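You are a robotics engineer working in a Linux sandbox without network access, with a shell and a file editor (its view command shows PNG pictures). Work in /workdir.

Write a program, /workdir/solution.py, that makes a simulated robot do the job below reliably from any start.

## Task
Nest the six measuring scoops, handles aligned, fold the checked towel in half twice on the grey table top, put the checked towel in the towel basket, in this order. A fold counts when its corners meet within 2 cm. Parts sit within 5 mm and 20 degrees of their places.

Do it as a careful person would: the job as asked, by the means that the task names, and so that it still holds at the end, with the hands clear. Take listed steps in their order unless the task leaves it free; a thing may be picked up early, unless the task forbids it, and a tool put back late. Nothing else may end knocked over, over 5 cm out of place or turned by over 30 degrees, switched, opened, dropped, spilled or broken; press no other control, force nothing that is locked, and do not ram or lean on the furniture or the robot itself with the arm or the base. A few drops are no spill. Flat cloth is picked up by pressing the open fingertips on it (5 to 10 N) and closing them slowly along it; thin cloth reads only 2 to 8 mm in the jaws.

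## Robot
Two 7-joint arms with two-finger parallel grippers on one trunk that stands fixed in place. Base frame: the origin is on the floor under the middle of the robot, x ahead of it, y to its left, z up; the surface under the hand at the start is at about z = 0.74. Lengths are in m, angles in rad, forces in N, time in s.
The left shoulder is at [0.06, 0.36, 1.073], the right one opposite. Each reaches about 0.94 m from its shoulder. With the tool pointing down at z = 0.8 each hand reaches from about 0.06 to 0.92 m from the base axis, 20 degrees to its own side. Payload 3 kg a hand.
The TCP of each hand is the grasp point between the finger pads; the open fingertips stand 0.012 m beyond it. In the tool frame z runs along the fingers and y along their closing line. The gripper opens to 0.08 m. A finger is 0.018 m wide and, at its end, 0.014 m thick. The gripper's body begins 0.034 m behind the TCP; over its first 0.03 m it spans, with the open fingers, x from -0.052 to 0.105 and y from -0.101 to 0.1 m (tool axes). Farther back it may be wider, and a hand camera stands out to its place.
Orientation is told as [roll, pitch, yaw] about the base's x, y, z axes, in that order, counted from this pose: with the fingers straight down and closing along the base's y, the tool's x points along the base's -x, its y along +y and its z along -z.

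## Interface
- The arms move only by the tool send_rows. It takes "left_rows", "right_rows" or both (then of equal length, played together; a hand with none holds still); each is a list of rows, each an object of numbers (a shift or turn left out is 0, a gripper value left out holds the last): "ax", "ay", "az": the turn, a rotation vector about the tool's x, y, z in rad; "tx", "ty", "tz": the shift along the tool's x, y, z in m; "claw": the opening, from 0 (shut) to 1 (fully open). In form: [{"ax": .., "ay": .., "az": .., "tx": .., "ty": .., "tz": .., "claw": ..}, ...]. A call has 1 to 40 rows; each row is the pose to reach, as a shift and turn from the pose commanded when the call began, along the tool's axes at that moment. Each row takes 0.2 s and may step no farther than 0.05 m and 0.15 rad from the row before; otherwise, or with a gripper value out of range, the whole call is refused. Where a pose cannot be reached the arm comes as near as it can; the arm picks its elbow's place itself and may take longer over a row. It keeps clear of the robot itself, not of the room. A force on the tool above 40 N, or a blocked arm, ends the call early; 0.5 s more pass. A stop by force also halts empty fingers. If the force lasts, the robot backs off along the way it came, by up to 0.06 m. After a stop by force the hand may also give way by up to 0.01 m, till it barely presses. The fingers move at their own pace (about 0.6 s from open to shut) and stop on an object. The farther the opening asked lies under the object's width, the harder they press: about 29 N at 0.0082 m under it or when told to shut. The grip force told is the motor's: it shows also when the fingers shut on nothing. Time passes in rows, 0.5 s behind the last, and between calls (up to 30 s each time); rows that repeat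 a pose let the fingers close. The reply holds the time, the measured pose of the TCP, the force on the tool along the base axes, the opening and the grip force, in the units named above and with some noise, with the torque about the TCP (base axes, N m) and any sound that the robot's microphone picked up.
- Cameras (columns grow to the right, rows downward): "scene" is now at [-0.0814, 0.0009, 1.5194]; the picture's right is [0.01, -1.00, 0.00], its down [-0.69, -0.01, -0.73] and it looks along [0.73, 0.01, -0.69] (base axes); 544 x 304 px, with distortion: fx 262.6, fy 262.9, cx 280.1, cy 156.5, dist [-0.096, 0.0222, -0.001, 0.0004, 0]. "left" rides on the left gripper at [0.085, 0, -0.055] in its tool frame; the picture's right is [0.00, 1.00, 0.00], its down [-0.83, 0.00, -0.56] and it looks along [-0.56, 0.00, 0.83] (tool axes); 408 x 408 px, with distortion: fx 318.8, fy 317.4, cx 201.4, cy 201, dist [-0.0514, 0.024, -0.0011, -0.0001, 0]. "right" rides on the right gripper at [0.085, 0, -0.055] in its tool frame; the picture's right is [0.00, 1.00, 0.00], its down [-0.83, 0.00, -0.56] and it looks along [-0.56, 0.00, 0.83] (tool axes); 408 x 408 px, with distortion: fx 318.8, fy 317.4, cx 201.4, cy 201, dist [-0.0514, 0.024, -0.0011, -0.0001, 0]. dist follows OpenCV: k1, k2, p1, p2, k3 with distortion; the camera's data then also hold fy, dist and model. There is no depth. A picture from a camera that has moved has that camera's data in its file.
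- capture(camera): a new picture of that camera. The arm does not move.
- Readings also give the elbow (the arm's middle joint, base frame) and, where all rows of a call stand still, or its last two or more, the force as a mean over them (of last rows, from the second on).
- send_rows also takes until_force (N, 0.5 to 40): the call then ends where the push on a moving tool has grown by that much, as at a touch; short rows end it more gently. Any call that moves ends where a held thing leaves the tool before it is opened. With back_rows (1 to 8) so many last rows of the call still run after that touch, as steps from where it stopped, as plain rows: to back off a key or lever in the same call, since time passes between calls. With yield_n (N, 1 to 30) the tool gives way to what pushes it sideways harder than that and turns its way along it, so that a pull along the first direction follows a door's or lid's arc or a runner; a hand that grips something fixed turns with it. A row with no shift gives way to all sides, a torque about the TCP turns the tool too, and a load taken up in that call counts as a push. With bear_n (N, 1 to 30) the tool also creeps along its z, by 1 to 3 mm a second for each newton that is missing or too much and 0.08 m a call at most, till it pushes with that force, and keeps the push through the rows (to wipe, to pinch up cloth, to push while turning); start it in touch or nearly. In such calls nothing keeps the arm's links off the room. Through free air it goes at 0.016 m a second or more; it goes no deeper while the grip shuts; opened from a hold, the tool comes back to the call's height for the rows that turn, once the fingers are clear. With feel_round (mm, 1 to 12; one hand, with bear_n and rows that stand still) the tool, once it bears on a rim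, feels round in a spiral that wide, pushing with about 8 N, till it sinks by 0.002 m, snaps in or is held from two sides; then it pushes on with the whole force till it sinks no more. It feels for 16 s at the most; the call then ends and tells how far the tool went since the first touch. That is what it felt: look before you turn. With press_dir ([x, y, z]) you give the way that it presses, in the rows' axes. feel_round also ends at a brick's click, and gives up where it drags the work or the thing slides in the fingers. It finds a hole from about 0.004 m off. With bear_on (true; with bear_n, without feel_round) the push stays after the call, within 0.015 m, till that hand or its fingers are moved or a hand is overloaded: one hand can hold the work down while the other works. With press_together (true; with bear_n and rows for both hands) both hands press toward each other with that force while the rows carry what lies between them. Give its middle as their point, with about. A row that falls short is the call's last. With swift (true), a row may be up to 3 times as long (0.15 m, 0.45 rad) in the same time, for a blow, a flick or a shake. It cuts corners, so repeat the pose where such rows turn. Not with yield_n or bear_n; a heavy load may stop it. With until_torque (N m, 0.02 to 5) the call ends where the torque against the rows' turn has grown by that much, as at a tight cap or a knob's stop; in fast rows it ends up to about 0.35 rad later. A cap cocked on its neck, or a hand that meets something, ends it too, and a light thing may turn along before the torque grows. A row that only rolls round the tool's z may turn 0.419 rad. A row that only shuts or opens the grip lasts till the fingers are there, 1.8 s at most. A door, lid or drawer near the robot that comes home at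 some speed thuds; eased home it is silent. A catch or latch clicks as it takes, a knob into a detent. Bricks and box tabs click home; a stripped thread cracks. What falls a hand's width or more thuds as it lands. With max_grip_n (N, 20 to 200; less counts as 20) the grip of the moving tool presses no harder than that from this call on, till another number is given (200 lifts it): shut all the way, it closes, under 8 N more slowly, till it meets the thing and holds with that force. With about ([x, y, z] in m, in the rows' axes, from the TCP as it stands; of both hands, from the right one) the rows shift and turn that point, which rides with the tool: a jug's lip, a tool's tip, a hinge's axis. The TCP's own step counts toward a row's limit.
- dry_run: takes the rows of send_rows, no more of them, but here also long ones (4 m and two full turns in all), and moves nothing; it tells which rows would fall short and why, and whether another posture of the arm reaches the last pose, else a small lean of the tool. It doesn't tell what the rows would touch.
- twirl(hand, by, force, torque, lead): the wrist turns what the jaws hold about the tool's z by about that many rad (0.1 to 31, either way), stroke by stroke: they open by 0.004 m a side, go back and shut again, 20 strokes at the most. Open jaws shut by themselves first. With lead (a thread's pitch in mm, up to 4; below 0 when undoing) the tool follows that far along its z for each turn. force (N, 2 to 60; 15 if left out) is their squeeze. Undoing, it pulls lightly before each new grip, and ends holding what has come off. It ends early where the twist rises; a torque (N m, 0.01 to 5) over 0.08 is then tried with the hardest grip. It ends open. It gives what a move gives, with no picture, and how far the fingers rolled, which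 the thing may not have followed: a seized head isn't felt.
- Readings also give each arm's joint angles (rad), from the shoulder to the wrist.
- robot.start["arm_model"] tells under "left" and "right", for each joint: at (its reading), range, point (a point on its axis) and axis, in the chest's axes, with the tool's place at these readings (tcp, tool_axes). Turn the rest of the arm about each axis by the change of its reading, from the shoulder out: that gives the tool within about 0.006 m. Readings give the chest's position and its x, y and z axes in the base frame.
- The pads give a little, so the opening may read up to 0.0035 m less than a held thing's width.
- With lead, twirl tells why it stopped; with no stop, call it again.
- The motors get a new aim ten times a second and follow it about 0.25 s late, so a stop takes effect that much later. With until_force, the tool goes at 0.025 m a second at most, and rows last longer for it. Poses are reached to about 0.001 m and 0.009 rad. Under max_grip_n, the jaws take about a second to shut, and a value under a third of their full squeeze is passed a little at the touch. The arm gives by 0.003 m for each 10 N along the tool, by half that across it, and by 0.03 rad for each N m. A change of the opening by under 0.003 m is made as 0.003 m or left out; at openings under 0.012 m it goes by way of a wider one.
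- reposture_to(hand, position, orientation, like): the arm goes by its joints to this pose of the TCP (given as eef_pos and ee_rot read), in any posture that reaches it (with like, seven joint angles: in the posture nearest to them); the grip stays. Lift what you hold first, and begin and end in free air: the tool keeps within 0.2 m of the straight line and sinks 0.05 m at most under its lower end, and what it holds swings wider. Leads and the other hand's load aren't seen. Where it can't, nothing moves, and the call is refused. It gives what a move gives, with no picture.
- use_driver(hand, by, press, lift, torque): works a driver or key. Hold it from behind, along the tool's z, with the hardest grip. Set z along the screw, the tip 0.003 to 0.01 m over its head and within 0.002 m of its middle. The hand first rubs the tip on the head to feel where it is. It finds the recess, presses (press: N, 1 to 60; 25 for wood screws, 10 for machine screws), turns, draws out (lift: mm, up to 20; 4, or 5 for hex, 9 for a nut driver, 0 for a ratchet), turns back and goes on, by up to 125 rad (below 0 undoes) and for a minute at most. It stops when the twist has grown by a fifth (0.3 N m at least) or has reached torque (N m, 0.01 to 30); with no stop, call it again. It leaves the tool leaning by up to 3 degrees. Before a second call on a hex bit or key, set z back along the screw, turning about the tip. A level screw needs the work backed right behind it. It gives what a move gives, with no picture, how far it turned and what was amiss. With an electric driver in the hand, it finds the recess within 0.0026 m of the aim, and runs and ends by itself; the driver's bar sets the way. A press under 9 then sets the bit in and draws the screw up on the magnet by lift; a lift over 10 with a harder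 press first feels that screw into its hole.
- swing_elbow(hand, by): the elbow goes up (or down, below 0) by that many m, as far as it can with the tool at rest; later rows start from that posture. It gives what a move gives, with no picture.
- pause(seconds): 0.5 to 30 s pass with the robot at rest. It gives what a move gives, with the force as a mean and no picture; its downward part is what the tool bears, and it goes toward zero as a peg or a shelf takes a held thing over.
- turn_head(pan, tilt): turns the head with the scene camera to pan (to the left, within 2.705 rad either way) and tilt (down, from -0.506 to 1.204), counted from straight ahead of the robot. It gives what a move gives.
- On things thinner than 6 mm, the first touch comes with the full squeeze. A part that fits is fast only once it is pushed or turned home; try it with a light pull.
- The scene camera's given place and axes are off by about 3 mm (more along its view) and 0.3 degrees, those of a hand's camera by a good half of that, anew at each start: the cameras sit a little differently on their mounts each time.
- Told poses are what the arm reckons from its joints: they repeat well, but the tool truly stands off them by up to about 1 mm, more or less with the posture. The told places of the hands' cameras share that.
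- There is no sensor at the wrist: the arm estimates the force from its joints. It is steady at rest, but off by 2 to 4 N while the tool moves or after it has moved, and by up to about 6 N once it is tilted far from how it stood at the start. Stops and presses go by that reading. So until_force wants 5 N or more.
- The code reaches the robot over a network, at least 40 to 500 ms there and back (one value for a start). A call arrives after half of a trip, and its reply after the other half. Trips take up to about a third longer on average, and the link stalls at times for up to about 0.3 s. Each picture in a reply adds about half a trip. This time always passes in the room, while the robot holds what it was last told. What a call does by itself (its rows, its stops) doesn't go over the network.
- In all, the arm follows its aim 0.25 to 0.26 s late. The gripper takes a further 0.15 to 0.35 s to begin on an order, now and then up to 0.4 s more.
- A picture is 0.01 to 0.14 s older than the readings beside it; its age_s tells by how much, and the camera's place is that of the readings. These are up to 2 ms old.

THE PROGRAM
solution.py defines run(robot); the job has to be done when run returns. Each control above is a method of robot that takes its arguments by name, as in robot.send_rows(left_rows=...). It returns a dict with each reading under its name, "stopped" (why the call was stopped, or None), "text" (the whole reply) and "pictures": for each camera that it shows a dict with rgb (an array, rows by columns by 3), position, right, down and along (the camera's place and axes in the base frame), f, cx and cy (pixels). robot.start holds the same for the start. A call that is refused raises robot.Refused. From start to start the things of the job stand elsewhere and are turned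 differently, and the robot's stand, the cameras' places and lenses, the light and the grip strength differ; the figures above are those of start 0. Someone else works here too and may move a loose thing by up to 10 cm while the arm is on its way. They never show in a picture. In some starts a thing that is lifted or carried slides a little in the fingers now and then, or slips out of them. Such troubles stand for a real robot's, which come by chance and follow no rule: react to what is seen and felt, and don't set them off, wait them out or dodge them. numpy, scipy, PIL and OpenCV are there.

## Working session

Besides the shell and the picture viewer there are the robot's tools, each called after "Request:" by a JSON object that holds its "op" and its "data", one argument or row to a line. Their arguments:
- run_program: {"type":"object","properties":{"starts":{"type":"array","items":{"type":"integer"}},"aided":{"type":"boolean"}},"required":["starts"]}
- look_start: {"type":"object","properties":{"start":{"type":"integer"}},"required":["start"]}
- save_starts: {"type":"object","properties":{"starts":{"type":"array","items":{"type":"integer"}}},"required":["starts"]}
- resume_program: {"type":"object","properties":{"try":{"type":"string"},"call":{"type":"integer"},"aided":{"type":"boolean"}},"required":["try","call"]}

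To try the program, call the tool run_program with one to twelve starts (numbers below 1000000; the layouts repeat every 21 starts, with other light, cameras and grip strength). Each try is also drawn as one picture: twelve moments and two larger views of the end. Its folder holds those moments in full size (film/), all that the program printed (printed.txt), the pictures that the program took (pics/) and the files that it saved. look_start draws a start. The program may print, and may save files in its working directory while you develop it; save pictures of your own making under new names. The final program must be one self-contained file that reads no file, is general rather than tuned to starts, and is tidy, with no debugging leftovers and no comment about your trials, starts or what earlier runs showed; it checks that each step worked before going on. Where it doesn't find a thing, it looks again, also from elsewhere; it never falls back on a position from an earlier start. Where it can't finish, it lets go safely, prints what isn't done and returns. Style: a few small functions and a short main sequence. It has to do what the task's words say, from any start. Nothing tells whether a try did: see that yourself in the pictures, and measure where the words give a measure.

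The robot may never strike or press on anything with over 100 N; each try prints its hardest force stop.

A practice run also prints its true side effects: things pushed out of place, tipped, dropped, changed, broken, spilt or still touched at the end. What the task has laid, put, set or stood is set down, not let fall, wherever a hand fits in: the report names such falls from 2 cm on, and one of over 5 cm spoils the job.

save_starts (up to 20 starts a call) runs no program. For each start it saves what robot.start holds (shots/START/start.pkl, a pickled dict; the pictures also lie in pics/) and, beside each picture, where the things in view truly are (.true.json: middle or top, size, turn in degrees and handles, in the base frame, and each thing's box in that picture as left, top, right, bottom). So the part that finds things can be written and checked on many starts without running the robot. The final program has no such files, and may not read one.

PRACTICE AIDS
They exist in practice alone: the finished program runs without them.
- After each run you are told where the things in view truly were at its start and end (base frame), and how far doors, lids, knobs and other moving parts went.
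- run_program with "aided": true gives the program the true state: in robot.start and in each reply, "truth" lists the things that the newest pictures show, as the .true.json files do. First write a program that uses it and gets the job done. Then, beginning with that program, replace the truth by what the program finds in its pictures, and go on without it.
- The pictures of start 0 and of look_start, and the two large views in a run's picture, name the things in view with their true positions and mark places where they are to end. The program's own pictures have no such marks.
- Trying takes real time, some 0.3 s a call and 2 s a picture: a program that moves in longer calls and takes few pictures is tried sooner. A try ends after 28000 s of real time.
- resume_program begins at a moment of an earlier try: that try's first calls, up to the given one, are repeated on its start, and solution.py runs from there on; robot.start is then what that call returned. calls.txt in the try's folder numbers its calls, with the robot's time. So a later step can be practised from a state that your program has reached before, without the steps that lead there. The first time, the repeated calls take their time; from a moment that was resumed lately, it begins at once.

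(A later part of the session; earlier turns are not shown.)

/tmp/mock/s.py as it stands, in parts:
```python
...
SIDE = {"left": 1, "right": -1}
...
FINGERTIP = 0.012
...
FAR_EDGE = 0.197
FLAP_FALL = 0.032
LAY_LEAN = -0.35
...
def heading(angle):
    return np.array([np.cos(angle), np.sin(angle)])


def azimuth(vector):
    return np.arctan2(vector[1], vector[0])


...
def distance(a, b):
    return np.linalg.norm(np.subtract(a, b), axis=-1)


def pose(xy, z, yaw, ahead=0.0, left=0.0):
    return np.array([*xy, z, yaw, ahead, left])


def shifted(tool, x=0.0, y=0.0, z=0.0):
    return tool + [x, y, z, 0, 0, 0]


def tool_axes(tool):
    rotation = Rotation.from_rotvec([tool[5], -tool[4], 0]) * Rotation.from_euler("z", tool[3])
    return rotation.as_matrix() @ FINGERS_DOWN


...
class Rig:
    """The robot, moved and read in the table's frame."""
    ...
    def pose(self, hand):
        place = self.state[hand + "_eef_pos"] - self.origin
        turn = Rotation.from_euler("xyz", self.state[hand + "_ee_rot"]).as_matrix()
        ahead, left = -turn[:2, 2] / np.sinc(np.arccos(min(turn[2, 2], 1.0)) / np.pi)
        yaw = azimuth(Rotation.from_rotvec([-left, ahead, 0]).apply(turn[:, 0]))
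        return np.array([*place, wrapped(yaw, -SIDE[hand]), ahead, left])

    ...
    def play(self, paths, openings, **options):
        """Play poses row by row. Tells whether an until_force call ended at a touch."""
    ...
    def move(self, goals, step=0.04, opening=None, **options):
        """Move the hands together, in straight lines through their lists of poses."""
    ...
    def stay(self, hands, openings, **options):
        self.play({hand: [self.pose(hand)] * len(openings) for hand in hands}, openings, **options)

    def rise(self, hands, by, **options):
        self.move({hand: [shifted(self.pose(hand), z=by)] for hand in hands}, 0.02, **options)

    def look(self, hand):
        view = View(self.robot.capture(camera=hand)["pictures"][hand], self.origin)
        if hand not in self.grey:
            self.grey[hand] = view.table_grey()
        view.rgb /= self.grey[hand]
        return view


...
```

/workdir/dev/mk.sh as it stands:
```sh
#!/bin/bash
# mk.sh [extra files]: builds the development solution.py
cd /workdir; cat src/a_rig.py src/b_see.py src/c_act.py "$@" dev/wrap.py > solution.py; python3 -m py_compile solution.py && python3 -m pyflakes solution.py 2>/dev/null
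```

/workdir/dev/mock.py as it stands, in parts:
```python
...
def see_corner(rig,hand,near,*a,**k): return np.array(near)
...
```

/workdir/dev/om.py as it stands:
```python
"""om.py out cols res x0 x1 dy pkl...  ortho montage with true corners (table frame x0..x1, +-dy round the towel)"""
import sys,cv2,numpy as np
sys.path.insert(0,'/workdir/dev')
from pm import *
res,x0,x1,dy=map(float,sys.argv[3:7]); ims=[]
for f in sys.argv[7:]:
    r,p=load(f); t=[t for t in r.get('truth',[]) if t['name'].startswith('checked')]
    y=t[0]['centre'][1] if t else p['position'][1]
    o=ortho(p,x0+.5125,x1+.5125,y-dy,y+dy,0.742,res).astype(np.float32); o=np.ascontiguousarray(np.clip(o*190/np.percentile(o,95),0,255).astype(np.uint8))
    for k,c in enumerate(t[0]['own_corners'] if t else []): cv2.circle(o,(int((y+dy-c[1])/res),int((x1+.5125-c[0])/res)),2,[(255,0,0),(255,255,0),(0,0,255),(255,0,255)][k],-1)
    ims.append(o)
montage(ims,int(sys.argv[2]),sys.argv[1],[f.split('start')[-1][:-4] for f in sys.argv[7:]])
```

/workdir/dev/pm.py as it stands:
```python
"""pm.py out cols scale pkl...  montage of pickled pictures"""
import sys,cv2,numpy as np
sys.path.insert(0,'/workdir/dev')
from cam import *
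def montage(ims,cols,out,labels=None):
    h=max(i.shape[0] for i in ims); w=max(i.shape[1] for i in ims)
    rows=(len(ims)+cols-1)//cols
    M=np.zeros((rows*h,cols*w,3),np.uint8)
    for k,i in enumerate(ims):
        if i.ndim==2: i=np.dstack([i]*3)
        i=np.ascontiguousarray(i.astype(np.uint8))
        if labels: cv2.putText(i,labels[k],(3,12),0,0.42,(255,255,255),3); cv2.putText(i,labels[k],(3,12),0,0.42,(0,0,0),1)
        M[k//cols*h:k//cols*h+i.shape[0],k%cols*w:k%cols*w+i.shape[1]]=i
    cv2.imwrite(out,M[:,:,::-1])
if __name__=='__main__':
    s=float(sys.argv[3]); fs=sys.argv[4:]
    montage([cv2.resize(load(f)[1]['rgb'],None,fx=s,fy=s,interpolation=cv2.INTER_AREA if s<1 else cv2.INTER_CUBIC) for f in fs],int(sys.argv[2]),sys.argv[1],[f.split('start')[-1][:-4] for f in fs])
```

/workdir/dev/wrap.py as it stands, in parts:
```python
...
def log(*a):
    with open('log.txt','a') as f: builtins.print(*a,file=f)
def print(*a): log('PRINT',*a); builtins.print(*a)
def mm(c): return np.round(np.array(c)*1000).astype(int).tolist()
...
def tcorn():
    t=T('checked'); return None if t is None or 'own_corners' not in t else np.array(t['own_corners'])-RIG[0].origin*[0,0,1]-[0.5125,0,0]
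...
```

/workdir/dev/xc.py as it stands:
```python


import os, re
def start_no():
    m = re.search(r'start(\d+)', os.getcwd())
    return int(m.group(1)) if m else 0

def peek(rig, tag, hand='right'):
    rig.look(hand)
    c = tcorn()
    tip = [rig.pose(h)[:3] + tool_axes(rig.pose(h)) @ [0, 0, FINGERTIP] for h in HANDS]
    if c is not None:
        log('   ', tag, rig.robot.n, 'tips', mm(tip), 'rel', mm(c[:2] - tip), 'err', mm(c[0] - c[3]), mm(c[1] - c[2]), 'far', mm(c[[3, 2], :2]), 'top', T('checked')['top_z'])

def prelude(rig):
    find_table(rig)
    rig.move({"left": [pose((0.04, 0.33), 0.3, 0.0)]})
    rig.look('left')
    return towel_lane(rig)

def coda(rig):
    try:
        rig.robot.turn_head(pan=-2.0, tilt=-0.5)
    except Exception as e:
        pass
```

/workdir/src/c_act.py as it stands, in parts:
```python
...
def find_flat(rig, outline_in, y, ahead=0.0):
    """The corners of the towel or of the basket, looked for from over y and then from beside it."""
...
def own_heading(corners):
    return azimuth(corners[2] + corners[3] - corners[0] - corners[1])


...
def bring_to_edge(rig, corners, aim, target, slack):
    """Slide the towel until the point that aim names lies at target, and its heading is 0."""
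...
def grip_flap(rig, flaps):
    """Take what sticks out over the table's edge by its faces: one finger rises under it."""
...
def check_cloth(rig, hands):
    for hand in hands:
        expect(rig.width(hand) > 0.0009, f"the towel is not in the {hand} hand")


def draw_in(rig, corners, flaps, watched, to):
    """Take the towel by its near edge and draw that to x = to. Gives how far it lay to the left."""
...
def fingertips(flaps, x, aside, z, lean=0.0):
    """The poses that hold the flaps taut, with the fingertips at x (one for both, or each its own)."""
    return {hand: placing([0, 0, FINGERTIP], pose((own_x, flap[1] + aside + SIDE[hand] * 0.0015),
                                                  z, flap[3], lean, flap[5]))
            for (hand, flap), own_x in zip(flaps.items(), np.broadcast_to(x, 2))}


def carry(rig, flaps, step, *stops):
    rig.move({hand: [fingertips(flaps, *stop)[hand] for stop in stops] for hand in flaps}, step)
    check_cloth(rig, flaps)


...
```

```bash
cd /workdir; d=$(ls -d runs/029_start* | head -1); grep -v '    fit' $d/log.txt | cut -c1-260; ls $d
```

```text
edge 0.5134000000000001
  STOP 28 nest_scoops>add>add_scoop>lower_into stopped in row 4 (left hand): the held thing left the tool; the commanded pose is now the 
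PRINT setback: stopped in row 4 (left hand): the held thing left the tool; the commanded pose is now the measured one
  STOP 82 nest_scoops>add>add_scoop>lower_into stopped in row 11 (left hand): the force on the tool changed by as much as was asked; the 
DONE nest_scoops call 86 t=155  w 0.0322 0.08
  flat 28 t=162 towel_in [[103, 93], [114, -328], [427, -331], [421, 90]] [318, 421, 313, 421] true [[104, 95, 1], [114, -328, 1], [430, -331, 1], [420, 92, 2]] top 0.743
  flat 29 t=166 basket_in [[72, -367], [72, -612], [347, -612], [347, -366]] [275, 245, 275, 246] 
DONE towel_lane call 93 t=166 -0.09919999999999951 w 0.0322 0.08
  flat 30 t=169 towel_in [[103, 92], [114, -329], [425, -331], [422, 89]] [319, 421, 311, 420] true [[104, 95, 1], [114, -328, 1], [430, -331, 1], [420, 92, 2]] top 0.743
  flat 31 t=197 towel_in [[-7, 110], [-12, -307], [302, -325], [312, 96]] [319, 417, 315, 421] true [[-6, 112, 1], [-14, -307, -1], [302, -324, 1], [310, 99, 2]] top 0.743
  flat 32 t=222 towel_in [[-12, 109], [-11, -309], [303, -322], [307, 99]] [319, 418, 314, 421] true [[-11, 111, -1], [-12, -308, 0], [302, -322, 1], [304, 102, 2]] top 0.743
  corner 33 left [-12, 110] expected [-12, 109] [[-11, 111, -1], [-12, -308, 0], [302, -322, 1], [304, 102, 2]]
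  corner 34 right [-14, -307] expected [-11, -309] [[-11, 111, -1], [-12, -308, 0], [302, -322, 1], [304, 102, 2]]
  widths [0.0018, 0.002]
DONE grip_flap call 116 t=241  w 0.0018 0.002
  widths [0.0018, 0.002]
  widths [0.0018, 0.002]
  corner 35 left [194, 100] expected [197, 101] [[133, 102, 85], [133, -314, 86], [202, -323, 1], [190, 100, 2]]
  corner 36 right [199, -321] expected [197, -320] [[133, 102, 85], [133, -314, 86], [202, -323, 1], [190, 100, 2]]
  widths [0.0018, 0.002]
DONE fold_first call 126 t=260  w 0.0595 0.0599
  flat 37 t=269 towel_in [[55, -335], [209, -325], [190, 100], [36, 84]] [420, 154, 425, 156] true [[192, 101, 3], [202, -319, 3], [209, -324, 1], [186, 98, 1]] top 0.756
  flat 38 t=285 towel_in [[23, 36], [28, -119], [426, -101], [425, 49]] [402, 155, 399, 150] true [[454, -106, 3], [36, -112, 3], [30, -118, 1], [452, -100, 1]] top 0.757
  flat 39 t=297 towel_in [[-13, 40], [-13, -117], [412, -122], [404, 34]] [417, 157, 425, 156] true [[414, -124, 3], [-4, -110, 3], [-10, -116, 1], [411, -117, 1]] top 0.757
  corner 40 right [-12, -118] expected [-13, -117] [[414, -124, 3], [-4, -110, 3], [-10, -116, 1], [411, -117, 1]]
  widths [0.0029, 0.0029]
DONE grip_flap call 146 t=313  w 0.0029 0.0029
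  widths [0.0026, 0.0023]
  widths [0.0026, 0.0023]
  corner 41 right [208, -127] expected [197, -123] [[211, -128, 3], [132, -114, 82], [132, -120, 85], [208, -121, 1]]
  widths [0.0026, 0.0023]
  STOP 155 fold_second>park_left stopped in row 18 (left hand): the arm was blocked (forearm on something outside); the com
PRINT setback: stopped in row 18 (left hand): the arm was blocked (forearm on something outside); the commanded pose is now the measured one
  flat 42 t=343 towel_in [[3, -136], [225, -124], [210, 37], [5, 29]] [165, 222, 162, 205] true [[227, -126, 3], [204, -119, 4], [205, -123, 6], [224, -119, 1]] top 0.769
  flat 43 t=358 towel_in [[32, 106], [28, -116], [187, -112], [195, 89]] [164, 222, 158, 201] true [[30, -118, 3], [37, -95, 4], [32, -95, 6], [37, -115, 1]] top 0.769
  flat 44 t=371 towel_in [[-7, 105], [-15, -116], [142, -116], [157, 86]] [164, 221, 158, 203] true [[-14, -118, 3], [-6, -95, 4], [-11, -95, 6], [-6, -116, 1]] top 0.769
  STOP 170 fold_second>fold_over>draw_in stopped in row 1 (left hand): the arm was blocked (forearm on something outside); the comm
PRINT setback: stopped in row 1 (left hand): the arm was blocked (forearm on something outside); the commanded pose is now the measured one
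PRINT not done: stopped in row 1 (left hand): the arm was blocked (forearm on something outside); the commanded pose is now the measured one
arm.txt
calls.txt
film
film.png
log.txt
pics
printed.txt
solution.py
v01_r_survey.pkl
v02_l_find_scoop.pkl
v03_l_find_scoop.pkl
v04_l_find_scoop.pkl
v05_l_pick_scoop.pkl
v06_l_lower_into.pkl
v07_l_find_scoop.pkl
v08_l_find_scoop.pkl
v09_l_pick_scoop.pkl
v10_l_find_scoop.pkl
v11_l_find_scoop.pkl
v12_l_pick_scoop.pkl
v13_l_lower_into.pkl
v14_l_find_scoop.pkl
v15_l_find_scoop.pkl
v16_l_pick_scoop.pkl
v17_l_lower_into.pkl
v18_l_find_scoop.pkl
v19_l_find_scoop.pkl
v20_l_pick_scoop.pkl
v21_l_lower_into.pkl
v22_l_find_scoop.pkl
v23_l_find_scoop.pkl
v24_l_pick_scoop.pkl
v25_l_lower_into.pkl
v26_l_find_scoop.pkl
v27_r_survey.pkl
v28_r_survey.pkl
v29_r_survey.pkl
v30_r_survey.pkl
v31_r_survey.pkl
v32_r_survey.pkl
v33_l_see_corner.pkl
v34_r_see_corner.pkl
v35_l_see_corner.pkl
v36_r_see_corner.pkl
v37_r_survey.pkl
v38_r_survey.pkl
v39_r_survey.pkl
v40_r_see_corner.pkl
v41_r_see_corner.pkl
v42_r_survey.pkl
v43_r_survey.pkl
v44_r_survey.pkl
```

```bash
cd /workdir; for s in 45 46 47 50 51 52 53 54 55; do grep -A1 -E 'DONE fold_(first|second)' runs/029_start$s/log.txt | grep flat | awk -v s=$s '{printf "%s:%s ", s, $2}'; grep flat runs/029_start$s/log.txt | tail -1 | awk '{print $2}'; done
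```

```text
45:32 45:37 41
46:33 46:38 42
47:39 47:44 48
50:33 50:39 43
51:33 51:38 42
52:36 52:41 45
53:34 53:39 43
54:33 54:38 42
55:32 55:37 41
```

```bash
cd /workdir; F=""; for p in 45:32 46:33 47:39 50:33 51:33 52:36; do F="$F $(ls runs/029_start${p%:*}/v${p#*:}_*)"; done; python3 dev/om.py /tmp/a.png 2 0.0007 0.0 0.25 0.24 $F; F=""; for p in 45:37 46:38 47:44 50:39 51:38 52:41; do F="$F $(ls runs/029_start${p%:*}/v${p#*:}_*)"; done; python3 dev/om.py /tmp/b.png 3 0.0006 -0.02 0.27 0.13 $F
```

```text
(no output)
```

View /tmp/a.png

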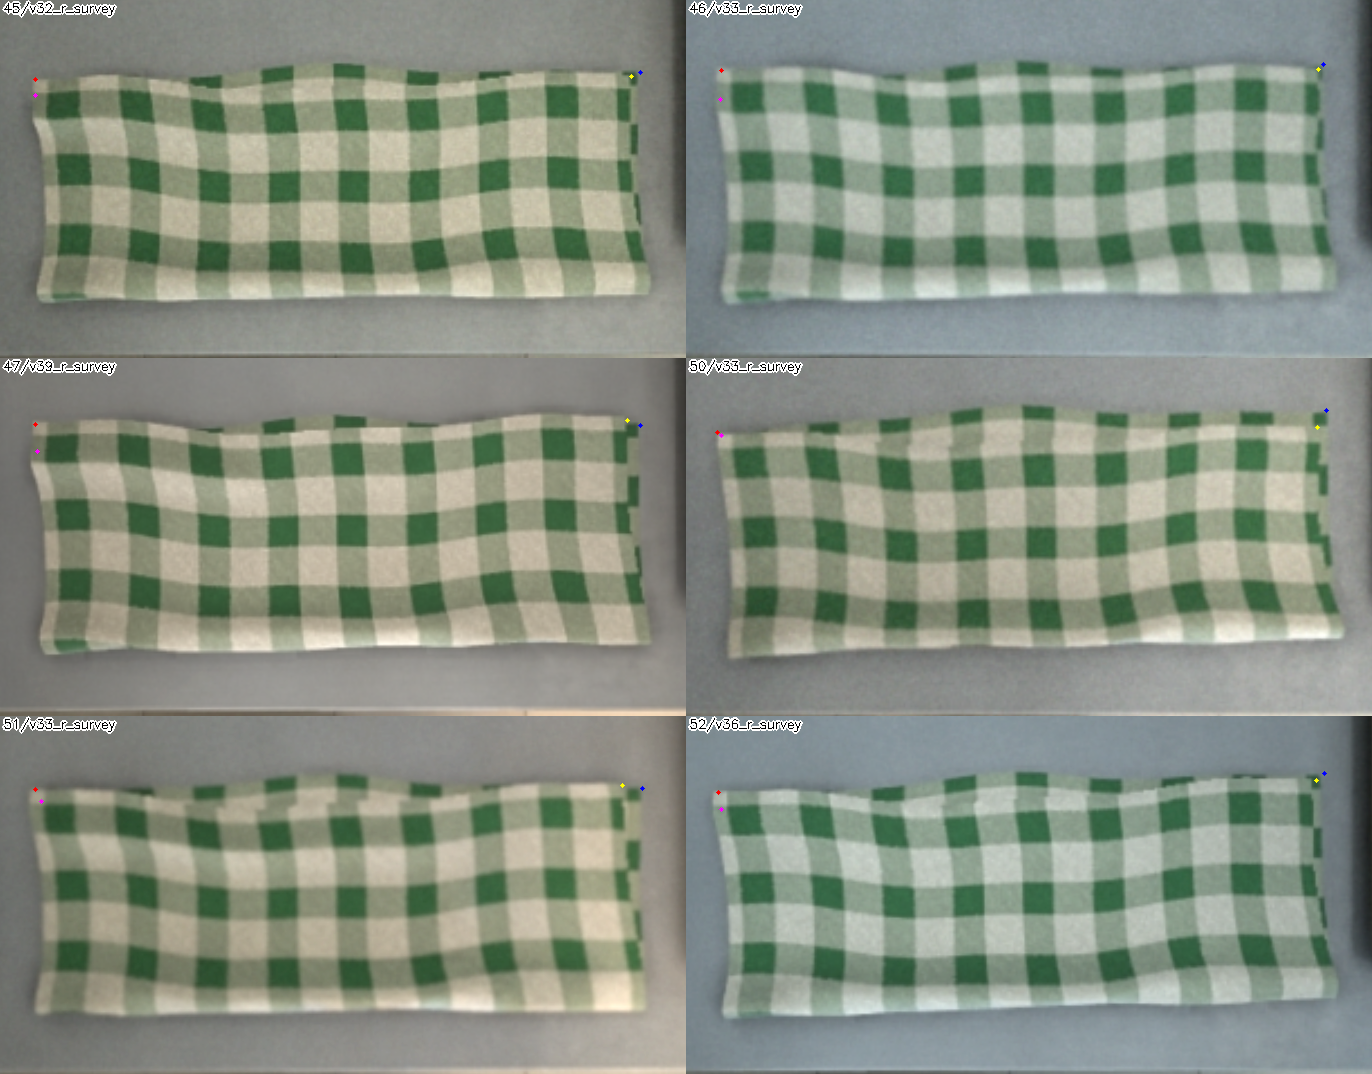

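View /tmp/b.png

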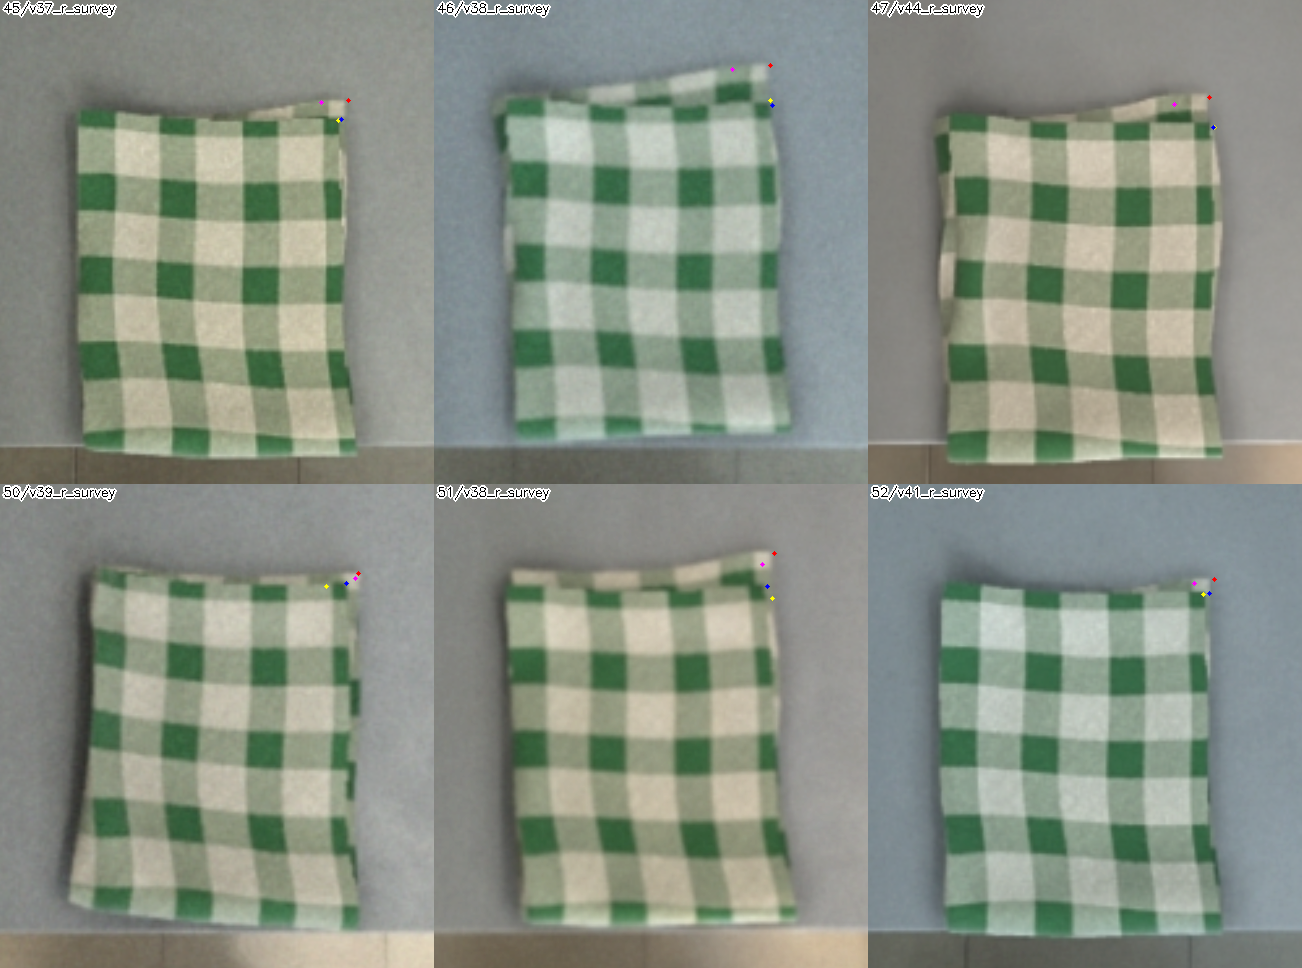

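```bash
cd /workdir; for s in 45 46 47 50 51 52 53 54 55; do echo == $s; awk '/towel_lane/{p=1} p' runs/029_start$s/log.txt | grep -E 'corner|flat|DONE fold' | grep -B3 -A1 'DONE fold' | grep -v DONE | grep -v '^--' | grep -v 'expected \[-' | sed 's/towel_in.*true/true/; s/, /,/g' | cut -c1-170; done
```

```text
== 45
  corner 30 left [186,149] expected [197,151] [[131,155,87],[132,-263,92],[196,-273,1],[184,150,2]]
  corner 31 right [194,-274] expected [197,-270] [[131,155,87],[132,-263,92],[196,-273,1],[184,150,2]]
  flat 32 t=213 true [[194,147,1],[196,-270,3],[200,-276,1],[184,147,2]] top 0.757
  flat 34 t=240 true [[409,-83,1],[-6,-75,3],[-11,-78,1],[409,-70,1]] top 0.757
  corner 36 right [201,-90] expected [197,-80] [[200,-91,1],[132,-76,84],[131,-79,86],[200,-78,1]]
  flat 37 t=282 true [[210,-91,1],[198,-85,4],[198,-87,6],[209,-75,1]] top 0.773
== 46
  corner 31 left [185,95] expected [197,96] [[133,98,88],[131,-316,91],[200,-324,1],[182,99,2]]
  corner 32 right [199,-325] expected [197,-327] [[133,98,88],[131,-316,91],[200,-324,1],[182,99,2]]
  flat 33 t=222 true [[200,95,1],[202,-323,3],[205,-326,1],[180,96,2]] top 0.756
  flat 35 t=249 true [[408,-114,1],[-10,-105,2],[-14,-108,0],[408,-95,2]] top 0.756
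  corner 37 right [208,-132] expected [197,-114] [[207,-133,1],[132,-108,87],[131,-111,87],[208,-114,1]]
  flat 38 t=292 true [[231,-129,1],[210,-129,3],[207,-130,4],[229,-106,1]] top 0.763
== 47
  corner 37 left [183,145] expected [197,148] [[134,147,89],[135,-266,95],[202,-276,1],[184,147,2]]
  corner 38 right [199,-272] expected [197,-274] [[134,147,89],[135,-266,95],[202,-276,1],[184,147,2]]
  flat 39 t=227 true [[204,148,1],[207,-266,3],[202,-275,1],[184,147,1]] top 0.756
  flat 41 t=252 true [[411,-86,1],[-4,-76,3],[-14,-72,0],[409,-65,1]] top 0.756
  corner 43 right [193,-101] expected [197,-87] [[196,-101,1],[135,-85,86],[134,-80,91],[196,-81,1]]
  flat 44 t=292 true [[212,-97,1],[194,-100,2],[194,-99,4],[208,-76,1]] top 0.763
== 50
  corner 31 left [201,253] expected [197,251] [[131,255,83],[131,-164,85],[210,-171,1],[196,252,2]]
  corner 32 right [211,-172] expected [197,-169] [[131,255,84],[131,-164,85],[210,-171,1],[196,252,2]]
  flat 33 t=236 true [[198,253,3],[202,-167,3],[214,-173,1],[196,250,1]] top 0.757
  flat 36 t=274 true [[409,-80,3],[-5,-66,3],[-11,-79,1],[407,-78,1]] top 0.757
  corner 38 right [212,-79] expected [197,-80] [[211,-79,3],[130,-62,83],[130,-74,86],[208,-77,1]]
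  flat 39 t=318 true [[217,-82,3],[209,-63,4],[211,-75,6],[214,-80,1]] top 0.769
== 51
  corner 31 left [191,195] expected [197,201] [[133,202,86],[132,-214,90],[198,-225,1],[190,198,2]]
  corner 32 right [198,-223] expected [197,-223] [[133,202,86],[131,-214,90],[198,-225,1],[190,198,2]]
  flat 33 t=233 true [[198,199,2],[202,-212,2],[200,-226,1],[190,195,1]] top 0.757
  flat 35 t=261 true [[414,-86,2],[2,-79,3],[-12,-76,1],[409,-78,1]] top 0.757
  corner 37 right [209,-91] expected [197,-85] [[210,-92,3],[131,-85,75],[130,-82,85],[205,-85,1]]
  flat 38 t=305 true [[229,-90,3],[202,-89,4],[209,-86,5],[222,-83,1]] top 0.771
== 52
  corner 34 left [190,92] expected [197,95] [[132,98,86],[132,-316,91],[204,-327,1],[186,96,2]]
  corner 35 right [202,-327] expected [197,-327] [[132,98,86],[132,-316,91],[204,-327,1],[186,96,2]]
  flat 36 t=214 true [[196,95,2],[205,-323,3],[210,-329,1],[184,93,1]] top 0.757
  flat 38 t=239 true [[411,-118,2],[-4,-111,3],[-11,-114,1],[410,-106,1]] top 0.757
  corner 40 right [206,-123] expected [197,-116] [[205,-125,2],[132,-108,81],[131,-112,85],[204,-113,1]]
  flat 41 t=279 true [[213,-123,2],[204,-116,4],[205,-120,5],[211,-111,1]] top 0.769
== 53
  corner 32 left [186,94] expected [197,95] [[134,100,89],[134,-314,95],[202,-326,1],[184,97,2]]
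  corner 33 right [199,-323] expected [197,-323] [[134,100,89],[134,-314,95],[202,-326,1],[184,97,2]]
  flat 34 t=209 true [[204,96,1],[207,-322,2],[206,-328,1],[184,94,1]] top 0.756
  flat 36 t=235 true [[412,-118,1],[-4,-117,2],[-11,-116,1],[410,-99,1]] top 0.756
  corner 38 right [197,-134] expected [197,-116] [[202,-135,1],[133,-111,86],[133,-109,89],[200,-115,1]]
  flat 39 t=277 true [[213,-132,1],[198,-131,4],[196,-130,6],[210,-111,1]] top 0.764
== 54
  corner 31 left [190,98] expected [197,100] [[135,101,90],[134,-313,93],[202,-324,1],[188,99,2]]
  corner 32 right [200,-324] expected [197,-324] [[135,101,90],[134,-313,93],[202,-324,1],[188,99,2]]
  flat 33 t=232 true [[198,103,2],[206,-314,3],[205,-324,1],[186,99,1]] top 0.757
  flat 35 t=260 true [[412,-122,2],[-3,-116,3],[-13,-115,1],[408,-110,1]] top 0.757
  corner 37 right [209,-122] expected [197,-122] [[210,-124,2],[134,-121,82],[133,-118,88],[206,-112,1]]
  flat 38 t=305 true [[212,-124,3],[205,-120,5],[206,-119,6],[208,-112,1]] top 0.768
== 55
  corner 30 left [189,142] expected [197,147] [[135,151,85],[134,-266,93],[200,-277,1],[188,146,2]]
  corner 31 right [198,-277] expected [197,-275] [[135,151,85],[134,-266,93],[200,-277,1],[188,146,2]]
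  flat 32 t=201 true [[198,146,2],[202,-268,3],[202,-279,1],[190,142,1]] top 0.757
  flat 34 t=226 true [[415,-88,2],[1,-76,3],[-10,-75,1],[412,-78,1]] top 0.757
  corner 36 right [208,-89] expected [197,-86] [[212,-91,2],[134,-84,81],[133,-83,87],[208,-81,1]]
  flat 37 t=265 true [[224,-86,2],[204,-85,4],[206,-86,6],[219,-77,1]] top 0.783
```

```bash
cd /workdir; F=""; for p in 45:41 50:43 51:42 52:45 53:43 55:41; do F="$F $(ls runs/029_start${p%:*}/v${p#*:}_*)"; grep flat runs/029_start${p%:*}/log.txt | tail -1 | sed 's/.*true//'; done; python3 dev/om.py /tmp/b.png 3 0.0007 0.05 0.37 0.15 $F; ls runs/029_start52/film; grep -n "lay_in" runs/029_start52/arm.txt | tail -7 | cut -d' ' -f1-3,17-40
```

```text
 [[96, -357, 5], [107, -364, 15], [110, -359, 16], [106, -370, 5]] top 0.769
 [[99, -258, 21], [108, -274, 21], [106, -263, 24], [120, -262, 10]] top 0.77
 [[107, -313, 35], [127, -310, 22], [121, -312, 25], [115, -323, 10]] top 0.778
 [[102, -408, 23], [111, -413, 24], [110, -411, 26], [114, -426, 9]] top 0.774
 [[97, -408, 5], [112, -405, 8], [115, -403, 9], [108, -426, 6]] top 0.765
 [[95, -356, 16], [115, -356, 22], [113, -353, 24], [111, -372, 8]] top 0.772
00_0s.png
01_18s.png
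02_44s.png
03_62s.png
04_80s.png
05_106s.png
06_130s.png
07_172s.png
08_203s.png
09_244s.png
10_306s.png
11_347s.png
127:171 325.2 lay_in_basket [0.542, -0.157, 1.045] [0.0, -0.0, 1.57] 0.0056 [-1.0, 0.1, -1.0] [0.12, -0.34, 1.39]
128:172 330.8 lay_in_basket [0.821, -0.561, 1.046] [-0.17, -0.11, 0.93] 0.0057 [0.1, 0.3, 0.2] [0.33, -0.4, 1.25]
129:173 332.1 lay_in_basket [0.821, -0.562, 1.045] [-0.17, -0.11, 0.93] 0.0057 [0.1, 0.3, 0.4] [0.33, -0.4, 1.25]
130:174 338.1 lay_in_basket [0.649, -0.43, 0.772] [-0.19, -0.0, 0.92] 0.0059 [-1.4, 0.8, -0.6] [0.31, -0.31, 1.27]
131:175 339.2 lay_in_basket [0.647, -0.428, 0.77] [-0.2, 0.0, 0.92] 0.0239 [-0.1, 0.8, -0.3] [0.31, -0.31, 1.28]
132:176 342.2 lay_in_basket [0.634, -0.419, 0.85] [-0.2, 0.0, 0.92] 0.0239 [0.0, 0.5, -1.7] [0.26, -0.3, 1.33]
133:177 346.7 lay_in_basket>find_flat>survey [0.583, -0.487, 1.147] [0.0, 0.59, -3.14] 0.08 [-0.4, 0.0, -2.1] [0.02, -0.45, 1.39]
```

View /tmp/b.png

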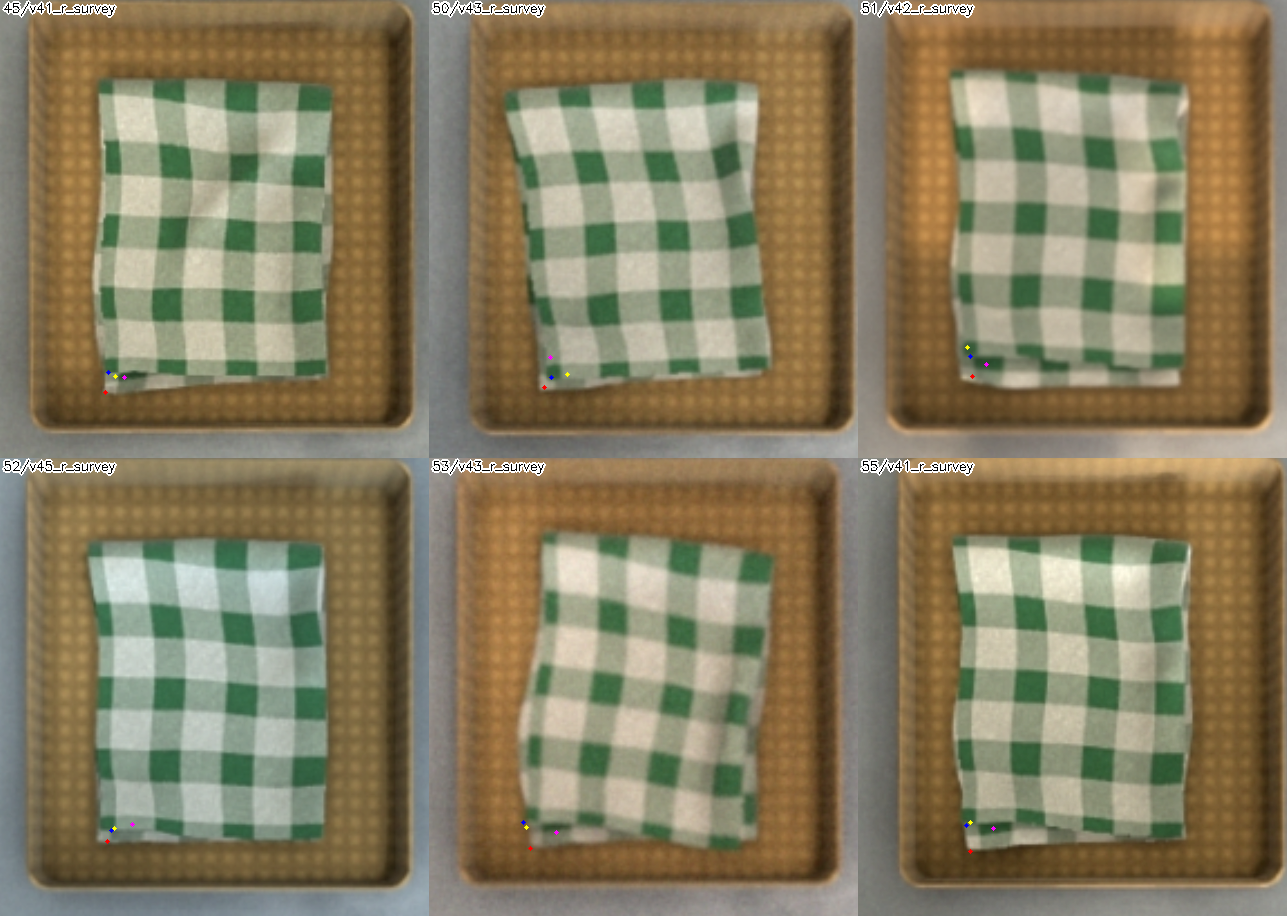

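```bash
cd /workdir; cat > dev/x4.py <<'EOF'

def pk(rig, tag, hand='right'):
    rig.look(hand); c = tcorn()
    tip = rig.pose('right')[:3] + tool_axes(rig.pose('right')) @ [0, 0, FINGERTIP]
    if c is not None:
        log('    PK', tag, rig.robot.n, 'tip', mm(tip), 'c', mm(c), 'spread', mm(distance(c[:, None], c).max()))

def fold_over(rig, corners, flaps, watched, draw_to, skew):
    second = len(watched) == 1
    v = V % 4 if second else -1
    aside = draw_in(rig, corners, flaps, watched, draw_to)
    near_y = corners[list(watched.values()), 1].mean()
    far = {hand: np.array([FAR_EDGE, corners[3 - k, 1] + aside]) for hand, k in watched.items()}
    radius = distance(corners[1], corners[2]) / 2 - FLAP_FALL
    x, aside = FAR_EDGE - FLAP_FALL, np.mean([y for _, y in far.values()]) - near_y + skew
    if v == 2:
        carry(rig, flaps, 0.015, (x - 1.1 * radius, aside, 0.9 * radius), (x - 0.55 * radius, aside, 0.78 * radius), (x - 0.045, aside, 0.09))
    else:
        carry(rig, flaps, 0.015, (x - 1.1 * radius, aside, 0.75 * radius),
              (x - 0.55 * radius, aside, 0.68 * radius), (x - 0.045, aside, 0.07))
    far = {hand: see_corner(rig, hand, place, (1, SIDE[hand]), x - 0.02) for hand, place in far.items()}
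    x = np.array([x for x, _ in far.values()]) - FLAP_FALL
    aside = np.mean([y for _, y in far.values()]) - near_y + skew
    z = 0.024 if v <= 0 else 0.034
    if v == 2:
        carry(rig, flaps, 0.008, (x - 0.012, aside, 0.06, LAY_LEAN / 2), (x, aside, z, LAY_LEAN))
    else:
        carry(rig, flaps, 0.008, (x - 0.03, aside, z + 0.008, LAY_LEAN), (x, aside, z, LAY_LEAN))
    if second: pk(rig, 'laid%d' % v)
    openings = np.arange(0.012, 0.061 if v < 3 else 0.043, 0.006)
    rig.play({hand: [fingertips(flaps, x + opening / 2, aside, z, LAY_LEAN)[hand] for opening in openings]
              for hand in flaps}, openings)
    if second: pk(rig, 'open')
    rig.rise(flaps, 0.05)
    rig.move({hand: [shifted(rig.pose(hand), -0.06, SIDE[hand] * 0.03, 0.09)] for hand in flaps})

def lay_in_basket(rig, lane):
    def aim(corners):
        return corners[1], azimuth(corners[3] - corners[1])

    corners = bring_to_edge(rig, find_flat(rig, towel_in, lane, np.pi / 2), aim, (-0.032, lane - 0.06), 0.08)
    basket = find_flat(rig, basket_in, lane - 0.39)
    rig.move({"right": [pose((0.008, corners[1, 1] - 0.02), 0.14, np.pi / 2)]})
    pk(rig, 'before')
    grip_flap(rig, {"right": pose(corners[1], 0, np.pi / 2)})
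    pk(rig, 'gripped')
    length = distance(corners[1], corners[3]) - 0.028
    rig.rise(["right"], 0.03)
    rig.move({"right": [pose((0.028, corners[1, 1]), length + 0.07, np.pi / 2)]}, 0.02)
    check_cloth(rig, ["right"])
    angle = own_heading(basket) - 0.645
    end, along = basket.mean(axis=0) - 0.092 * heading(angle), heading(angle)

    def at(back, z, lean=0.2 * along):
        return pose(end + back * along, z, np.pi / 2 + angle, *lean)

    rig.move({"right": [at(length - 0.02, length + 0.07, (0.2, 0))]}, 0.02)
    rig.stay(["right"], [None] * 4)
    check_cloth(rig, ["right"])
    rig.move({"right": [at(length - 0.02, length, (0.2, 0)), at(0.42 * length + 0.02, 0.62 * length),
                        at(0.02, 0.074), at(0.0, 0.03)]}, 0.015)
    b = V % 3
    pk(rig, 'down%d' % b)
    up = (0, 0)
    if b == 0:
        rig.move({"right": [at(-0.006, 0.03)]}, 0.002, opening=0.024)
        pk(rig, 'open')
        rig.move({"right": [at(-0.018, 0.05), at(-0.02, 0.08)]}, 0.008)
        pk(rig, 'up')
        rig.move({"right": [at(0.03, 0.07, up)]}, opening=0.0)
        rig.move({"right": [at(0.03, 0.028, up), at(-0.035, 0.026, up), at(-0.04, 0.08, up)]}, 0.008)
    elif b == 1:
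        rig.move({"right": [at(-0.006, 0.03)]}, 0.002, opening=0.024)
        rig.move({"right": [at(-0.012, 0.027, up), at(-0.045, 0.026, up)]}, 0.005)
        pk(rig, 'swept')
        rig.rise(["right"], 0.05)
    else:
        rig.move({"right": [at(-0.018, 0.03)]}, 0.003, opening=0.05)
        pk(rig, 'open')
        rig.move({"right": [at(-0.018, 0.08)]}, 0.008)
        pk(rig, 'up')
        rig.move({"right": [at(-0.01, 0.07, up)]}, opening=0.0)
        rig.move({"right": [at(-0.01, 0.04, up)]})
        rig.move({"right": [at(-0.01, 0.016, up)]}, 0.004, until_force=6)
        pk(rig, 'pat')
        rig.rise(["right"], 0.05)
    find_flat(rig, towel_in, basket[:, 1].mean())

def run(robot):
    global V
    V = start_no()
    rig = Rig(robot)
    try:
        lane = prelude(rig)
        for step in (fold_first, fold_second, lay_in_basket):
            step(rig, lane)
    except Trouble as trouble:
        print("not done:", trouble)
    coda(rig)
EOF
dev/mk.sh dev/xc.py dev/x4.py; python3 dev/mock.py
```

```text
ok 79 calls 225.10000000000002 s
```

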